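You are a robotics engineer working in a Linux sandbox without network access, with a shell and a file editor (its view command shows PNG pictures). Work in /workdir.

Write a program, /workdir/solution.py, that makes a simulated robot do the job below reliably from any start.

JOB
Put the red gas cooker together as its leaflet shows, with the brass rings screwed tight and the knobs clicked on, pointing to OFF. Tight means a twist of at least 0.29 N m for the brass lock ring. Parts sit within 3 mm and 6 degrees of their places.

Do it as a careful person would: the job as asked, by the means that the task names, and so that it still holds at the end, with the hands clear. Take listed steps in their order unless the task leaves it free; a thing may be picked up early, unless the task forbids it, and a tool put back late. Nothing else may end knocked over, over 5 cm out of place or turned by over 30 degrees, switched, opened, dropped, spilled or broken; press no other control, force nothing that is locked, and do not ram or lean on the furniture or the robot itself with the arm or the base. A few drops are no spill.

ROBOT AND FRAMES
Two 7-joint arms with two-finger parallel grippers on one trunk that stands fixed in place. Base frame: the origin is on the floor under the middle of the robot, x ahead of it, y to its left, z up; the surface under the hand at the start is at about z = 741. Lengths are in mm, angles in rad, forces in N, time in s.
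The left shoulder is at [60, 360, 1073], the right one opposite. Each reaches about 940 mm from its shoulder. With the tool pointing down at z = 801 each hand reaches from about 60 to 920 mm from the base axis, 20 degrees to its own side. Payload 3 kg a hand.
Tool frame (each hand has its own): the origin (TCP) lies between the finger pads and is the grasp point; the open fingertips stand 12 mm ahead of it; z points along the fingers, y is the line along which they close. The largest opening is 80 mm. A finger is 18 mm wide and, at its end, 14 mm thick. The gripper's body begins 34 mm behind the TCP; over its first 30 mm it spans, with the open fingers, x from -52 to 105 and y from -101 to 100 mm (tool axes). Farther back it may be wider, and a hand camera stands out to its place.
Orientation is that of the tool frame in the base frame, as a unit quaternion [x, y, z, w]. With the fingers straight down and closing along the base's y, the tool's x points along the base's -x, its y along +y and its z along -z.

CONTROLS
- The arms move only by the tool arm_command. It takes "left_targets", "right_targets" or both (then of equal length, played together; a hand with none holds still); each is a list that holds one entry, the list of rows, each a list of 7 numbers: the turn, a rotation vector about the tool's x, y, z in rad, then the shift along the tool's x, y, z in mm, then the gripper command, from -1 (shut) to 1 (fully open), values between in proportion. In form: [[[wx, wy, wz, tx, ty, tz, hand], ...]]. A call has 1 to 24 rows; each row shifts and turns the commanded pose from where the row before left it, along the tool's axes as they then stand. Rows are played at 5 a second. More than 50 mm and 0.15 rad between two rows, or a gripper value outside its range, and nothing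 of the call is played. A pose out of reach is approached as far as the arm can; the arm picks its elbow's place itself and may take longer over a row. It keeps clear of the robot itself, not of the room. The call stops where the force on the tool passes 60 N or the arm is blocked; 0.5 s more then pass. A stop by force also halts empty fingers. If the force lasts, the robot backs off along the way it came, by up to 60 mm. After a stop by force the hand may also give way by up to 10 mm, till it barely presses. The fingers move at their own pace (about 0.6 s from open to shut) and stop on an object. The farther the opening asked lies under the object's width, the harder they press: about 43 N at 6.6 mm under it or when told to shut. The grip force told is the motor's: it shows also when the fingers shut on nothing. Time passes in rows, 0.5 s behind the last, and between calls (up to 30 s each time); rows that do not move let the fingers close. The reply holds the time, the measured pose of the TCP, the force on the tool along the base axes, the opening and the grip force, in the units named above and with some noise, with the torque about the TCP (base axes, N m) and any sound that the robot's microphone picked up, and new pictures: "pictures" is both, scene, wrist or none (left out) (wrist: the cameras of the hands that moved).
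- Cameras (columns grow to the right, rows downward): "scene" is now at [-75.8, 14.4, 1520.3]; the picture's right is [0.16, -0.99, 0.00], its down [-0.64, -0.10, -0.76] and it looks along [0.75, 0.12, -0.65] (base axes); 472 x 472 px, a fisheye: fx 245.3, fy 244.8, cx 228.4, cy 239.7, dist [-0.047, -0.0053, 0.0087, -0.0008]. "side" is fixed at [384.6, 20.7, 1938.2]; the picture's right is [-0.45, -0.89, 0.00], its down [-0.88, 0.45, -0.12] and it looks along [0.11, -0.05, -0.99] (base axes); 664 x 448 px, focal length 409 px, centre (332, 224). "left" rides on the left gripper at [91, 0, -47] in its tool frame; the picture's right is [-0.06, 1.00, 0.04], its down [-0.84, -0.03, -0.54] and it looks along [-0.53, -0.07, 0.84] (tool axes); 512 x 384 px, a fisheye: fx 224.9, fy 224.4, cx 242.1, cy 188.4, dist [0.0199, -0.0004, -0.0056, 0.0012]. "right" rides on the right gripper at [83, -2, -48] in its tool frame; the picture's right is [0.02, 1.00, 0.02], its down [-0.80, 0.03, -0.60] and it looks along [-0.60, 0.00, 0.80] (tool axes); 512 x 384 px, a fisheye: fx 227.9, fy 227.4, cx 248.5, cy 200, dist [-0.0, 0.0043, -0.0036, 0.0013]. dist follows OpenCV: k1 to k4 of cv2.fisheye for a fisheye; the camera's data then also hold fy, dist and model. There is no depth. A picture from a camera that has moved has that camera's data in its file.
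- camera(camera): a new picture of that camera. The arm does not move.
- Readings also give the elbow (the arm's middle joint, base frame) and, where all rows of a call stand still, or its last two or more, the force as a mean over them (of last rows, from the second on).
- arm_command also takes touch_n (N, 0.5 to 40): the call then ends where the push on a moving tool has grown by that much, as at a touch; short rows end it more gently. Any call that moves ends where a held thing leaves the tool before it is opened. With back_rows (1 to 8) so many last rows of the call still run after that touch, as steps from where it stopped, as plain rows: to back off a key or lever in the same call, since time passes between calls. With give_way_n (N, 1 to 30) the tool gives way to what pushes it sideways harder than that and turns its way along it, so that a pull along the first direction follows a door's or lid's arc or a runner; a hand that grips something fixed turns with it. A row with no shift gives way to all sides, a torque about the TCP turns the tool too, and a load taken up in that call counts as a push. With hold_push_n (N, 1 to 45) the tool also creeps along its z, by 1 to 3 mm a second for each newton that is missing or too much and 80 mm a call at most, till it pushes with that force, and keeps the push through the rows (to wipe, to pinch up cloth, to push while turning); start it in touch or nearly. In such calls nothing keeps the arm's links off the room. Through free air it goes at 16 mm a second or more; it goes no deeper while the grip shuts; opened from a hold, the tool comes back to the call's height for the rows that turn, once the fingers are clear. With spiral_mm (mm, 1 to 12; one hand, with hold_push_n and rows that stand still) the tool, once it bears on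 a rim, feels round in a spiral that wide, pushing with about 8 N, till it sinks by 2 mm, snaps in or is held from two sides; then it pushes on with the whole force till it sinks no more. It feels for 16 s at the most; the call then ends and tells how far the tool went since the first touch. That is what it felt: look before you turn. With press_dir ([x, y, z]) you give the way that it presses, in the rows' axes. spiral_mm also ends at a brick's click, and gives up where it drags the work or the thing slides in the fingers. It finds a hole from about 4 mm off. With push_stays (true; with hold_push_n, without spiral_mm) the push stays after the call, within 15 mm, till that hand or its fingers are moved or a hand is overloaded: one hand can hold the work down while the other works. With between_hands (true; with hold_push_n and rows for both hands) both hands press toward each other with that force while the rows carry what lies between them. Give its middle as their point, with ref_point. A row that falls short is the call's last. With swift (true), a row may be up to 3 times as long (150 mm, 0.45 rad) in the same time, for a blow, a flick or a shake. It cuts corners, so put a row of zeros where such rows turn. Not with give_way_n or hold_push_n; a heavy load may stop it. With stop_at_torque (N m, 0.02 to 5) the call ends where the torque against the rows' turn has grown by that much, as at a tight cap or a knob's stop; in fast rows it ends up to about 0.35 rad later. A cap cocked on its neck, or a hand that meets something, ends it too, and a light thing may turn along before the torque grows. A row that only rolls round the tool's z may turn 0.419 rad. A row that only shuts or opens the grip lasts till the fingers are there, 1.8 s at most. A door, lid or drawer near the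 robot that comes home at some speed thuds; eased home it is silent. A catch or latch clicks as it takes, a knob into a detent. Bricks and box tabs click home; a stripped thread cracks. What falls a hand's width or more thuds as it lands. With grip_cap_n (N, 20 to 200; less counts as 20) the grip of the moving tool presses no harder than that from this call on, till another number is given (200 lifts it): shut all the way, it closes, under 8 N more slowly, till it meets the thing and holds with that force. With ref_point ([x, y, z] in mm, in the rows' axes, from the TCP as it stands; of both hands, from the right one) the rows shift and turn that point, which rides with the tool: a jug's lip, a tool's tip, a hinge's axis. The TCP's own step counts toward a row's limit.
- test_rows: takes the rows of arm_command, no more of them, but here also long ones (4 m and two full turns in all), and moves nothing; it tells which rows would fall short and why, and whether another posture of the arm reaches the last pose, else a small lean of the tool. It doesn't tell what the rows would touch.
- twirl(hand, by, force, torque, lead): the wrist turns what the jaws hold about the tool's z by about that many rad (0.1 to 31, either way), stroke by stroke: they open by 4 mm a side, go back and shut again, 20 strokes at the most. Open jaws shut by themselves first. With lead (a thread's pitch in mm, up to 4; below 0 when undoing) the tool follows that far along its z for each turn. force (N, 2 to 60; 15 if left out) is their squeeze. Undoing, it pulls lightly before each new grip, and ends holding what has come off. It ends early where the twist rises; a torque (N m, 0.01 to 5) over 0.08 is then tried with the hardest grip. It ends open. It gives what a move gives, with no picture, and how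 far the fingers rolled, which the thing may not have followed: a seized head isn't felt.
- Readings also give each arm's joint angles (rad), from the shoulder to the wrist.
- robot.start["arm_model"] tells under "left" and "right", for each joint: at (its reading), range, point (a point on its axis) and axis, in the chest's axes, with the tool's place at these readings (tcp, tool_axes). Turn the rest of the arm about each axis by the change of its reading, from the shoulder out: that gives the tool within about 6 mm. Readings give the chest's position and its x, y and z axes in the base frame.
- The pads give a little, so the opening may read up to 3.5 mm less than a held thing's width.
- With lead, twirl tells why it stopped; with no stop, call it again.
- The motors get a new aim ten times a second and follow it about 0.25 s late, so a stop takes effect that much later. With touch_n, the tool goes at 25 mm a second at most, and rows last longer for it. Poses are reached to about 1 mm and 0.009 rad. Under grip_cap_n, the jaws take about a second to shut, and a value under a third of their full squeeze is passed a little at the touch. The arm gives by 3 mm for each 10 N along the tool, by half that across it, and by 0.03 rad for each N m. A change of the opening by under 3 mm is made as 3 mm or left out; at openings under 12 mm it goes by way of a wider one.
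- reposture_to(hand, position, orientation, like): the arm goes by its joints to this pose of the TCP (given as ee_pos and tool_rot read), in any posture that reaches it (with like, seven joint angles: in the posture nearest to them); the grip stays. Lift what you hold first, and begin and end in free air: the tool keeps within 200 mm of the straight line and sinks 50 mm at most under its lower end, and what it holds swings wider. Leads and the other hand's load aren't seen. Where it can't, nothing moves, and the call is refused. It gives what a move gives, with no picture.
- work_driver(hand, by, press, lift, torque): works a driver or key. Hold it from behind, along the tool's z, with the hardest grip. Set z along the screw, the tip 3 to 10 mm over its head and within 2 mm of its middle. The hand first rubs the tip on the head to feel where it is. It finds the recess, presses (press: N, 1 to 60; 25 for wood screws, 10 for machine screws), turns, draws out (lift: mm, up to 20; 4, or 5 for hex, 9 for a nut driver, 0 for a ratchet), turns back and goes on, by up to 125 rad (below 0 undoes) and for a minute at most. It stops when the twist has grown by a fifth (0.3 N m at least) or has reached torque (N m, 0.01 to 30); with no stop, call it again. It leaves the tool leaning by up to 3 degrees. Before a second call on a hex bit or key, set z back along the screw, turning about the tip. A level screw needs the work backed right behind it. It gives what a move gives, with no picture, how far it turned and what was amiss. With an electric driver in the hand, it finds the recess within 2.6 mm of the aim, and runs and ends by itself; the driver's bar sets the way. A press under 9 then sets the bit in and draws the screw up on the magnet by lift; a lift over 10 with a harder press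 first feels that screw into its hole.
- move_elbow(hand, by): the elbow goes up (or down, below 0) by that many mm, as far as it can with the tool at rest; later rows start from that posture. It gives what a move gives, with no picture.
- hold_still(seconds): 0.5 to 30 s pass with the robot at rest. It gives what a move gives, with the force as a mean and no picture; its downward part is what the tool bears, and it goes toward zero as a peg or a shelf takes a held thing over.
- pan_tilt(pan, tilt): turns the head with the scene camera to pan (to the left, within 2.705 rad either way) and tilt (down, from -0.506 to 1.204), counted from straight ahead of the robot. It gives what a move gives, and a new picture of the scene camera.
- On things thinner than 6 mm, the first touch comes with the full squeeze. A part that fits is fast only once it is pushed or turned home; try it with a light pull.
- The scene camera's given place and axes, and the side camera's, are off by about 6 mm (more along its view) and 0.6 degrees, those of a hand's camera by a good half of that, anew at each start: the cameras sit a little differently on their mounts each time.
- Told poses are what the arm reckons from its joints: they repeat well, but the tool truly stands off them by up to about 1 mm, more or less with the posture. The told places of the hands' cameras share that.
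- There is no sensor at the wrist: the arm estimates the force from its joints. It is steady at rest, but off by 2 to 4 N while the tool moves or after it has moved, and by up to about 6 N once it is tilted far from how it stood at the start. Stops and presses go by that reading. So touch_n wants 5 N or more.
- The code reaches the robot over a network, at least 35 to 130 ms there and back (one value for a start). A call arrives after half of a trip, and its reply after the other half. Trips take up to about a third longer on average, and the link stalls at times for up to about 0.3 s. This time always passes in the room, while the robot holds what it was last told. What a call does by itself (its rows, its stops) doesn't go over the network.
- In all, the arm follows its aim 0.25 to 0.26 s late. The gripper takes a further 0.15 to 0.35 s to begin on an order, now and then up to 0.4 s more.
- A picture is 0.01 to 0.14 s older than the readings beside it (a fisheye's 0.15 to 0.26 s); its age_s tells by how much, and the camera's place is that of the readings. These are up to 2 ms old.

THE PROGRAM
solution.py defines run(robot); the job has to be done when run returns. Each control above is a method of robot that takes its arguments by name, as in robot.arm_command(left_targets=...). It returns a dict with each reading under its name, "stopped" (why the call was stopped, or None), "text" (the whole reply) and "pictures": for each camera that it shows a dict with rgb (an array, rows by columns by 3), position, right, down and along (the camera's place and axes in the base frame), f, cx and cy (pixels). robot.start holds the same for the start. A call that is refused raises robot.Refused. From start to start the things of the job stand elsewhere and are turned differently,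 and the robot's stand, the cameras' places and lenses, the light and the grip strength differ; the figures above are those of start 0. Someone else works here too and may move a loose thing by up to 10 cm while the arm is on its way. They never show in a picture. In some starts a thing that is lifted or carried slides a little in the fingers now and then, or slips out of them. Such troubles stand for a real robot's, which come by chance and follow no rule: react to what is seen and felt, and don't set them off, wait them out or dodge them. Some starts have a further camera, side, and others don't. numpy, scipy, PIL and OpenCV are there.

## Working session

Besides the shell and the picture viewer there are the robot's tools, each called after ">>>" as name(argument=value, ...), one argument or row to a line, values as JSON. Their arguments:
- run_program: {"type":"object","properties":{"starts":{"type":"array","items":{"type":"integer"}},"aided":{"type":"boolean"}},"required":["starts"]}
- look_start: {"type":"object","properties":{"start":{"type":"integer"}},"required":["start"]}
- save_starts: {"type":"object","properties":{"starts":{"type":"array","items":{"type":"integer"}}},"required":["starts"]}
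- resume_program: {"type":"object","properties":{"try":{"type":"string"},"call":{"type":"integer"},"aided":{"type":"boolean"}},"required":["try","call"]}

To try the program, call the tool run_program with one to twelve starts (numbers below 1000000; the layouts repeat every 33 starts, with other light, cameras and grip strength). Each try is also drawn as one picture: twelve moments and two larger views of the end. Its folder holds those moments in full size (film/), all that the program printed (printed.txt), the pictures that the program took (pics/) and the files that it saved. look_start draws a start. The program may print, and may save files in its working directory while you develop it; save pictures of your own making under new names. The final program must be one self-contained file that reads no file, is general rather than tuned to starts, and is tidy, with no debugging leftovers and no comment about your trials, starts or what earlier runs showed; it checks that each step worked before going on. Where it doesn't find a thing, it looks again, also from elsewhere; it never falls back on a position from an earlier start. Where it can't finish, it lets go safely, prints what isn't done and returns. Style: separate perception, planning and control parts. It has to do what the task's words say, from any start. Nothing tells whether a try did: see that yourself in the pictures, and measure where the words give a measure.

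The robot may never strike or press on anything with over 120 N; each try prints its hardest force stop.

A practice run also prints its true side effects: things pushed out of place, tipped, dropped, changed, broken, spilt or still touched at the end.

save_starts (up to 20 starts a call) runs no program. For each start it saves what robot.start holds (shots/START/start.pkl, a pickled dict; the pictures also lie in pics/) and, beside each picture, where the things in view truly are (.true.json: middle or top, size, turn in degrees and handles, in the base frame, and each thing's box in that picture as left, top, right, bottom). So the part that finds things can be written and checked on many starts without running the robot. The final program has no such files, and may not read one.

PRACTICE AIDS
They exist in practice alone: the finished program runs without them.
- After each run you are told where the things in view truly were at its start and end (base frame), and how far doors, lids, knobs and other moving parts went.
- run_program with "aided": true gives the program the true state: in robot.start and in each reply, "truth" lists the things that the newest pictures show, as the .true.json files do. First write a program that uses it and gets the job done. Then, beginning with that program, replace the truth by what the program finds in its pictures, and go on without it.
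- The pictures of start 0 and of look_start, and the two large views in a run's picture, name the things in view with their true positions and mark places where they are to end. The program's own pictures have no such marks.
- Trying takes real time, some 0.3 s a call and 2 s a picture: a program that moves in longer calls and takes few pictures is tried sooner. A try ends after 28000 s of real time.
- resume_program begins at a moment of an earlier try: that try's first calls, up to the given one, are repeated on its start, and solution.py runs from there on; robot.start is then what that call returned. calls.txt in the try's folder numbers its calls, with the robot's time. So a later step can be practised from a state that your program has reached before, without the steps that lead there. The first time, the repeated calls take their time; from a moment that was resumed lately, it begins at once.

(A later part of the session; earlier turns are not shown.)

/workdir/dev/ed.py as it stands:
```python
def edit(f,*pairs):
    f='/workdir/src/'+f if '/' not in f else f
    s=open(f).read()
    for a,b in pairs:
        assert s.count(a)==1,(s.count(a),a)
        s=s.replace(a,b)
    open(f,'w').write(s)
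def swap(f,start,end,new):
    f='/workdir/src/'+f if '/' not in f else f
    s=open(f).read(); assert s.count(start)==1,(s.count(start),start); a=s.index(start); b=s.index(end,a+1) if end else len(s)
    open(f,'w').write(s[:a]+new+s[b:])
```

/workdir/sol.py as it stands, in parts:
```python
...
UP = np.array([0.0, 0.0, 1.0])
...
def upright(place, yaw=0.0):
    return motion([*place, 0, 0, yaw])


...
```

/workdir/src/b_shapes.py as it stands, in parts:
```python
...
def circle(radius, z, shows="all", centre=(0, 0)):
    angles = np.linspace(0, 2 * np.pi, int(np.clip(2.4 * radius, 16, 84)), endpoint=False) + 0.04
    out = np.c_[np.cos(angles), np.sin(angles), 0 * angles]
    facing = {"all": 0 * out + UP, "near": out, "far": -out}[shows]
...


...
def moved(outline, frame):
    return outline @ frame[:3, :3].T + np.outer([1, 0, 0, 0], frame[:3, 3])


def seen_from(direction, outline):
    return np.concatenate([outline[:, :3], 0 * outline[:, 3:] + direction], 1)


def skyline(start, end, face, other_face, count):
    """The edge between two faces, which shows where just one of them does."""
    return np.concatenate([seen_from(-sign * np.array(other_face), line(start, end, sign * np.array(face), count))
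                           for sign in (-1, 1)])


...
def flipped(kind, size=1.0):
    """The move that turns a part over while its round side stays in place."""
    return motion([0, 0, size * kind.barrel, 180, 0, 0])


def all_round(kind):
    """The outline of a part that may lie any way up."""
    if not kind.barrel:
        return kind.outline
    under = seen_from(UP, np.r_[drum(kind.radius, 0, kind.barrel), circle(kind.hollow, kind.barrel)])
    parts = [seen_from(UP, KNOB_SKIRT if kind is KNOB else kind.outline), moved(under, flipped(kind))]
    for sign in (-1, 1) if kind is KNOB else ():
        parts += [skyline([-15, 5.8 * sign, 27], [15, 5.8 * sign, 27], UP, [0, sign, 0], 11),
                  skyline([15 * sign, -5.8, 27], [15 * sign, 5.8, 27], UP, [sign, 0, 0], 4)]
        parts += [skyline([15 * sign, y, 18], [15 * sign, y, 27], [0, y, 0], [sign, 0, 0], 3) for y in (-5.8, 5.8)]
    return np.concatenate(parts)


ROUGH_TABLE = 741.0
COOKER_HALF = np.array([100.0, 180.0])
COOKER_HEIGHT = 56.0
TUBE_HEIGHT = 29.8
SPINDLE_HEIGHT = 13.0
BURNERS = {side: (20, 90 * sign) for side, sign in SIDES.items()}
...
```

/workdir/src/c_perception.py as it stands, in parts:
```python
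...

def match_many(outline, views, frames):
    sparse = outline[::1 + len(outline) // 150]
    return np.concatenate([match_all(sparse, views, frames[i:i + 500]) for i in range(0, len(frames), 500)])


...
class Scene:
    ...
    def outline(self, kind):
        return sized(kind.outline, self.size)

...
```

View /tmp/a.png

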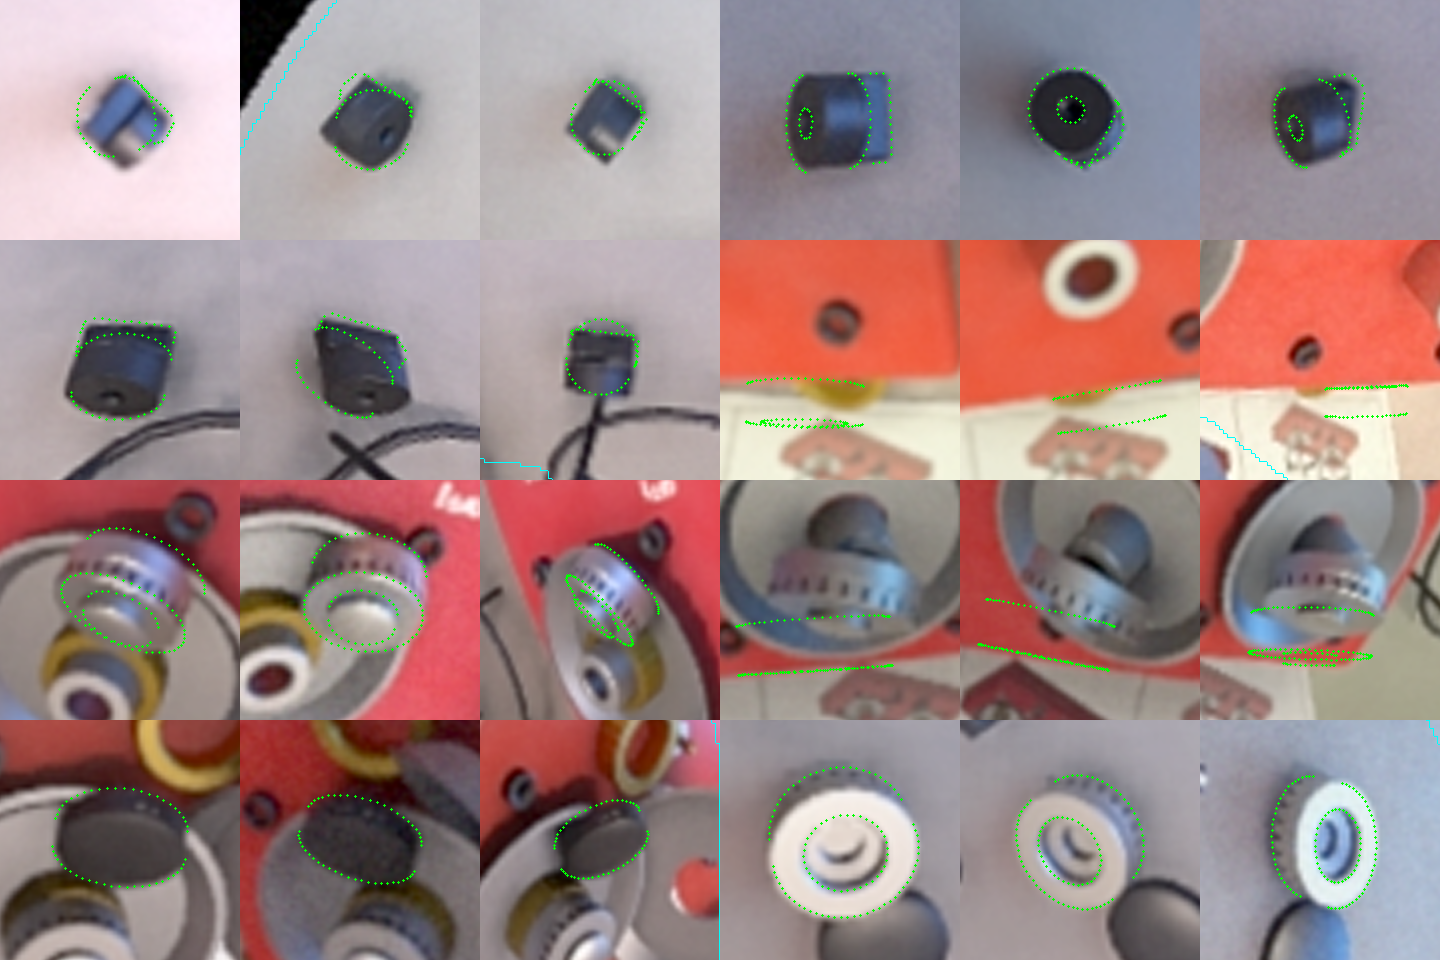

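```bash
cd /workdir && python - <<'E'
import sys; sys.path.insert(0,'dev')
from ed import *
swap('b_shapes.py','def all_round(kind)','ROUGH_TABLE = ','''def all_round(kind):
    """The outline of a part that may lie any way up."""
    if not kind.barrel:
        return kind.outline
    ends = np.r_[circle(kind.radius, kind.barrel), circle(kind.radius, 0, "near")]
    top = [ends] + [circle(radius, kind.barrel) for radius in kind.rims[2:]]
    parts = [seen_from(UP, np.concatenate(top)),
             moved(seen_from(UP, np.r_[ends, circle(kind.hollow, kind.barrel)]), flipped(kind))]
    side = skyline([kind.radius, 0, 0], [kind.radius, 0, kind.barrel], [1, 0.213, 0], [1, -0.213, 0], int(kind.barrel / 2))
    parts += [moved(side, upright([0, 0, 0], yaw)) for yaw in range(0, 360, 24)]
    for sign in (-1, 1) if kind is KNOB else ():
        parts += [skyline([-15, 5.8 * sign, 27], [15, 5.8 * sign, 27], UP, [0, sign, 0], 15),
                  skyline([15 * sign, -5.8, 27], [15 * sign, 5.8, 27], UP, [sign, 0, 0], 5)]
        parts += [skyline([15 * sign, y, 17], [15 * sign, y, 27], [0, y, 0], [sign, 0, 0], 5) for y in (-5.8, 5.8)]
    return np.concatenate(parts)


''')
edit('c_perception.py',
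('''def match_many(outline, views, frames):
    sparse = outline[::1 + len(outline) // 150]
''','''def match_many(outline, views, frames):
    sparse = outline[::min(1 + len(outline) // 150, 3)]
'''))
E
python dev/build.py log; cd dev; (python t_fall.py 0 > /tmp/o0 2>&1 & python t_fall.py 1 >/tmp/o1 2>&1; wait); cat /tmp/o0 /tmp/o1
```

```text
 0 knob T90: T32 q0.69 n103 ev35 e5 | T32 q0.69 n103 ev35 e5 | T139 q0.57 n114 ev25 e9 | 
 18 knob T129: T17 q0.62 n101 ev27 e8 | T16 q0.60 n99 ev25 e7 | T167 q0.58 n115 ev26 e12 | 
 25 knob T129: T20 q0.65 n100 ev30 e6 | T19 q0.66 n100 ev31 e6 | T131 q0.66 n116 ev37 e2 | 
 52 sprea T26: T25 q0.50 n123 ev19 e1 | T63 q0.37 n89 ev2 e13 | T155 q0.51 n132 ev21 e6 | 
 59 cover T27: T28 q0.55 n83 ev17 e1 | T15 q0.41 n82 ev5 e9 | T152 q0.47 n117 ev13 e2 | 
 64 sprea T180: T1 q0.75 n121 ev49 e5 | T180 q0.80 n131 ev59 e1 | T179 q0.81 n131 ev60 e1 | 
 8 cover T180: T3 q0.94 n106 ev62 e2 | T60 q0.68 n120 ev39 e36 | T178 q0.85 n139 ev69 e2 | 
 63 sprea T41: T43 q0.66 n144 ev45 e1 | T37 q0.67 n145 ev47 e4 | T137 q0.61 n155 ev40 e6 | 
 24 sprea T0: T1 q0.90 n141 ev77 e2 | T17 q0.81 n130 ev60 e3 | T179 q0.72 n151 ev55 e7 | 
 4 knob T129: T22 q0.69 n100 ev34 e5 | T18 q0.70 n101 ev35 e5 | T129 q0.68 n116 ev38 e2 | 
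 44 knob T129: T25 q0.69 n103 ev35 e4 | T25 q0.69 n103 ev35 e4 | T149 q0.64 n116 ev33 e13 | 
 22 ring T180: T43 q0.27 n109 ev-8 e30 | T45 q0.39 n132 ev5 e30 | T135 q0.36 n110 ev1 e46 | 
 73 sprea T45: T29 q0.40 n143 ev7 e23 | T37 q0.40 n145 ev7 e16 | T126 q0.36 n156 ev2 e11 | 
 53 sprea T180: T1 q0.74 n147 ev57 e4 | T179 q0.79 n156 ev68 e1 | T179 q0.79 n157 ev68 e1 | 
 9 cover T180: T9 q0.77 n82 ev35 e1 | T5 q0.80 n81 ev36 e2 | T176 q0.75 n114 ev46 e2 | 
 62 ring T20: T22 q0.66 n131 ev40 e1 | T29 q0.55 n131 ev26 e7 | T158 q0.66 n131 ev40 e1 | 
 16 cover T0: T4 q0.77 n83 ev35 e1 | T25 q0.76 n80 ev33 e2 | T165 q0.69 n115 ev39 e7 | 
```

```bash
cd /workdir && wc -l src/*.py && cat src/a_geometry.py src/b_shapes.py
```

```text
  100 src/a_geometry.py
  181 src/b_shapes.py
  496 src/c_perception.py
  322 src/d_planning.py
  114 src/e_control.py
  347 src/f_job.py
 1560 total
"""Puts the two-ring gas cooker together.

The file has five parts: geometry, the shapes of the kit and of the hand, perception, planning and control.
Lengths are in mm and angles in degrees. A frame is a 4 x 4 matrix. A pose of a tool is six numbers: the
place of its TCP, the azimuth of the side on which its camera stands, its lean and its roll.
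"""
import copy
import itertools
from collections import Counter
from contextlib import contextmanager, suppress
from dataclasses import dataclass, field

import cv2
import numpy as np
from scipy.spatial.transform import Rotation

# ======================================================================================================
# Geometry
# ======================================================================================================

UP = np.array([0.0, 0.0, 1.0])
SIDES = {"left": 1, "right": -1}


def unit(v):
    return v / np.maximum(np.linalg.norm(v, axis=-1, keepdims=True), 1e-9)


def wrap(angle, period=360):
    return (angle + period / 2) % period - period / 2


def span(limit, step):
    """Evenly spaced values from -limit to limit."""
    return np.linspace(-limit, limit, 2 * int(np.ceil(limit / step)) + 1)


def lattice(*values):
    """All combinations of the values, one to a row."""
    return np.stack(np.meshgrid(*values, indexing="ij"), -1).reshape(-1, len(values)).astype(float)


def motion(x):
    """The frames for shifts x[..., :3] and rotation vectors x[..., 3:6]."""
    x = np.asarray(x, float)
    frames = np.zeros(x.shape[:-1] + (4, 4))
    turns = Rotation.from_rotvec(x[..., 3:6].reshape(-1, 3), degrees=True)
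    frames[..., :3, :3] = turns.as_matrix().reshape(x.shape[:-1] + (3, 3))
    frames[..., :3, 3] = x[..., :3]
    frames[..., 3, 3] = 1
    return frames


def upright(place, yaw=0.0):
    return motion([*place, 0, 0, yaw])


def apply(frames, points):
    return np.asarray(points, float) @ np.swapaxes(frames[..., :3, :3], -1, -2) + frames[..., None, :3, 3]


def yaw_of(frame):
    return float(np.degrees(np.arctan2(frame[1, 0], frame[0, 0])))


def tilt_of(frame):
    return float(np.degrees(np.arccos(np.clip(frame[2, 2], -1, 1))))


def pose(place, azimuth, lean=0.0, roll=0.0):
    return np.array([*place, azimuth, lean, roll], float)


def shifted(tool, shift):
    return tool + np.r_[shift, 0, 0, 0]


def tool_frame(tools):
    tools = np.asarray(tools)
    angles = (tools[..., 3:] * [1, -1, 1] + [0, 0, 180]).reshape(-1, 3)
    turns = Rotation.from_euler("ZYX", angles, degrees=True).as_rotvec(degrees=True)
    return motion(np.concatenate([tools[..., :3], turns.reshape(tools.shape[:-1] + (3,))], -1))


def tool_pose(frame, near_azimuth):
    """The pose of a tool frame, with the azimuth wound to lie nearest to the given one."""
    yaw, pitch, roll = Rotation.from_matrix(frame[:3, :3] * [1, -1, -1]).as_euler("ZYX", degrees=True)
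    return pose(frame[:3, 3], near_azimuth + wrap(yaw - near_azimuth), -pitch, roll)


def between(way, step, turn):
    """The poses of a way, filled in so that neighbours are at most step mm and turn degrees apart."""
    poses = [way[0]]
    for goal in way[1:]:
        change = np.abs(goal - poses[-1])
        count = max(1, np.linalg.norm(change[:3]) / step, np.hypot(change[3] + change[5], change[4]) / turn)
        poses += list(np.linspace(poses[-1], goal, int(np.ceil(count)) + 1)[1:])
    return np.array(poses)


# ======================================================================================================
# Shapes of the kit (at its nominal size; the true size is measured) and of the hand
# ======================================================================================================
# An outline is an array of edge points, each with its place, the edge's direction and two directions that
# both have to face the camera for the edge to show. A part's frame stands at the middle of its foot. The
# cooker's frame stands at the middle of its top, with x toward the OFF marks and y toward the large burner.


def circle(radius, z, shows="all", centre=(0, 0)):
    angles = np.linspace(0, 2 * np.pi, int(np.clip(2.4 * radius, 16, 84)), endpoint=False) + 0.04
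    out = np.c_[np.cos(angles), np.sin(angles), 0 * angles]
    facing = {"all": 0 * out + UP, "near": out, "far": -out}[shows]
    return np.stack([radius * out + [*centre, z], np.cross(UP, out), facing, facing], 1)


def line(start, end, facing=UP, count=6):
    points = np.linspace(start, end, count + 2)[1:-1]
    return np.stack(np.broadcast_arrays(points, unit(np.subtract(end, start)), facing, facing), 1)


def drum(radius, low, high, centre=(0, 0)):
    return np.r_[circle(radius, low, "near", centre), circle(radius, high, "far", centre)]


def sized(outline, size):
    return outline * [[size], [1], [1], [1]]


def moved(outline, frame):
    return outline @ frame[:3, :3].T + np.outer([1, 0, 0, 0], frame[:3, 3])


def seen_from(direction, outline):
    return np.concatenate([outline[:, :3], 0 * outline[:, 3:] + direction], 1)


def skyline(start, end, face, other_face, count):
    """The edge between two faces, which shows where just one of them does."""
    return np.concatenate([seen_from(-sign * np.array(other_face), line(start, end, sign * np.array(face), count))
                           for sign in (-1, 1)])


KNOB_SKIRT = drum(16, 0, 14.6)


def knob_outline():
    parts = [KNOB_SKIRT[(KNOB_SKIRT[:, 0, 2] == 0) | (np.abs(KNOB_SKIRT[:, 0, 1]) > 6)]]
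    parts += [line([2.5, y, 27], [14.5, y, 27], count=8) for y in (-1.9, 1.9)]
    parts += [line([x, -1.9, 27], [x, 1.9, 27], count=3) for x in (2.5, 14.5)]
    parts += [line([-15, -5, 26.6], [-15, 5, 26.6], [1, 0, 0], 4)]
    return np.concatenate(parts)


def stand_outline():
    prong = [line([29, -2.5, z], [29, 2.5, z], [facing, 0, 0], 2) for z, facing in ((62.5, 1), (54.5, -1))]
    for side in (-1, 1):
        prong += [line([29, 3 * side, 62.5], [74, 3 * side, 62.5], [0, -side, 0], 12),
                  line([29, 3 * side, 54.5], [68, 3 * side, 54.5], [0, side, 0], 12)]
    prongs = [np.concatenate(prong) @ upright([0, 0, 0], 90 * i)[:3, :3] for i in range(4)]
    return np.concatenate(prongs + [circle(68.2, 22), circle(73.2, 22)])


@dataclass(frozen=True)
class Kind:
    name: str
    family: str
    radius: float
    height: float
    colour: str
    seat: float                                   # height of its foot over the cooker's top, once fitted
    rims: tuple                                   # a height, and the radii of the circles that show best there
    outline: np.ndarray = field(compare=False)
    period: float = 0                             # the turn after which it looks the same; 0 if it is round
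    barrel: float = 0                             # the height of its round side, if the fingers can span that
    hollow: float = 0                             # the radius of the recess in its underside


def spreader(size, radius):
    outline = np.r_[circle(radius, 18), circle(radius, 0, "near"), circle(12.4, 18, "near"), circle(12, 22, "far")]
    return Kind(size + " flame spreader", "spreader", radius, 23, "steel", 20.6, (18, radius, 12.4), outline,
                barrel=18, hollow=16.5)


def cover(size, radius):
    return Kind(size + " burner cover", "cover", radius, 12, "black", 37.8, (5, radius), drum(radius, 0, 9),
                barrel=9, hollow=14)


BOWL = Kind("drip bowl", "bowl", 59, 14, "any", 0, (13.5, 58.8, 55.2),
            np.r_[circle(58.8, 13.3), circle(55.2, 13.8), circle(46.4, 2.4, "far"), circle(16.5, 2.4)])
RING = Kind("lock ring", "ring", 22.3, 14, "brass", 2.6, (14, 22.2, 16.4),
            np.r_[drum(22.2, 0, 14), circle(16.4, 14)], barrel=14, hollow=16.4)
KNOB = Kind("knob", "knob", 16, 27, "black", 3, (9, 16.5), knob_outline(), 360, barrel=14.6, hollow=5)
STAND = Kind("pot stand", "stand", 74.5, 63, "any", 0, (22, 68.2, 73.2), stand_outline(), 90)
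SPREADERS = {"left": spreader("large", 28.7), "right": spreader("small", 21.4)}
COVERS = {"left": cover("large", 28.9), "right": cover("small", 21.5)}

# The leaflet's steps, in order. Each fills two places; a place is a kind of part and the side that it goes to.
STEPS = [[(kinds[side] if isinstance(kinds, dict) else kinds, side) for side in SIDES]
         for kinds in (BOWL, RING, SPREADERS, COVERS, KNOB, STAND)]
PLACES = [place for step in STEPS for place in step]


def flipped(kind, size=1.0):
    """The move that turns a part over while its round side stays in place."""
    return motion([0, 0, size * kind.barrel, 180, 0, 0])


def all_round(kind):
    """The outline of a part that may lie any way up."""
    if not kind.barrel:
        return kind.outline
    ends = np.r_[circle(kind.radius, kind.barrel), circle(kind.radius, 0, "near")]
    top = [ends] + [circle(radius, kind.barrel) for radius in kind.rims[2:]]
    parts = [seen_from(UP, np.concatenate(top)),
             moved(seen_from(UP, np.r_[ends, circle(kind.hollow, kind.barrel)]), flipped(kind))]
    side = skyline([kind.radius, 0, 0], [kind.radius, 0, kind.barrel], [1, 0.213, 0], [1, -0.213, 0], int(kind.barrel / 2))
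    parts += [moved(side, upright([0, 0, 0], yaw)) for yaw in range(0, 360, 24)]
    for sign in (-1, 1) if kind is KNOB else ():
        parts += [skyline([-15, 5.8 * sign, 27], [15, 5.8 * sign, 27], UP, [0, sign, 0], 15),
                  skyline([15 * sign, -5.8, 27], [15 * sign, 5.8, 27], UP, [sign, 0, 0], 5)]
        parts += [skyline([15 * sign, y, 17], [15 * sign, y, 27], [0, y, 0], [sign, 0, 0], 5) for y in (-5.8, 5.8)]
    return np.concatenate(parts)


ROUGH_TABLE = 741.0
COOKER_HALF = np.array([100.0, 180.0])
COOKER_HEIGHT = 56.0
TUBE_HEIGHT = 29.8
SPINDLE_HEIGHT = 13.0
BURNERS = {side: (20, 90 * sign) for side, sign in SIDES.items()}
SPINDLES = {side: (-74, 40 * sign) for side, sign in SIDES.items()}
SOCKETS = [np.add(burner, corner) for burner in BURNERS.values() for corner in 50.2 * lattice([-1, 1], [-1, 1])]
SOCKET_OUTLINE = np.concatenate([drum(8, 0, 5.8, socket) for socket in SOCKETS])
COOKER_OUTLINE = np.concatenate(
    [SOCKET_OUTLINE] + [drum(8.4, 0, 2.8, spindle) for spindle in SPINDLES.values()]
    + [circle(radius, TUBE_HEIGHT, "all", burner) for burner in BURNERS.values() for radius in (9, 14.8)])

# The leaflet leans back behind the cooker; its frame stands at the middle of its lower edge.
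LEAFLET_CORNER = np.array([140.0, 210.0, 263.0])
LEAFLET_OUTLINE = np.concatenate(
    [line(LEAFLET_CORNER * a, LEAFLET_CORNER * b, [-2, 0, 1], count) for a, b, count in
     (([0, 1, 0], [1, 1, 1], 14), ([0, -1, 0], [1, -1, 1], 14), ([0, -1, 0], [0, 1, 0], 8))])

FINGERTIP = 12.3


def block(low, high, step):
    """Points that fill a box."""
    return lattice(*[np.linspace(a, b, int(abs(b - a) / step) + 2) for a, b in zip(low, high)])


def solids(kind):
    """A part as convex pieces, each given by its corners."""
    def disc(radius, z):
        return circle(radius, z)[:, 0]

    if kind is STAND:
        pieces = [(block((29, -3, 54.5), (74, 3, 62.5), 99), 90), (block((68, -3, 0), (74, 3, 62.5), 99), 90),
                  (block((67.5, -10, 19), (73.5, 10, 25), 99), 15)]
        return [apply(upright([0, 0, 0], yaw), piece) for piece, step in pieces for yaw in range(0, 360, step)]
    if kind is KNOB:
        return [np.r_[disc(16, 0), disc(16, 14.6)], block((-15, -5.8, 14.6), (15, 5.8, 27), 99)]
    if kind is BOWL:
        return [np.r_[disc(47, 0), disc(kind.radius, kind.height)]]
    return [np.r_[disc(kind.radius, 0), disc(kind.radius, kind.barrel), disc(12, kind.height)]]


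def corners(kind, size):
    return size * np.concatenate(solids(kind))


def hand_blocks(opening):
    """The hand as boxes of points in the tool frame: the fingers, the body, its plug and the camera."""
    half = opening / 2
    fingers = [block((-9, s * half, -6), (9, s * (half + 14), FINGERTIP), 7) for s in (-1, 1)]
    fingers += [block((-11, s * (half + 7), -37), (11, s * (half + 27), -12), 9) for s in (-1, 1)]
    return fingers + [block((-27, -101, -60), (27, 101, -36), 12), block((-52, -16, -84), (-30, 16, -44), 12),
                      block((62, -24, -66), (105, 24, -33), 12)]
```

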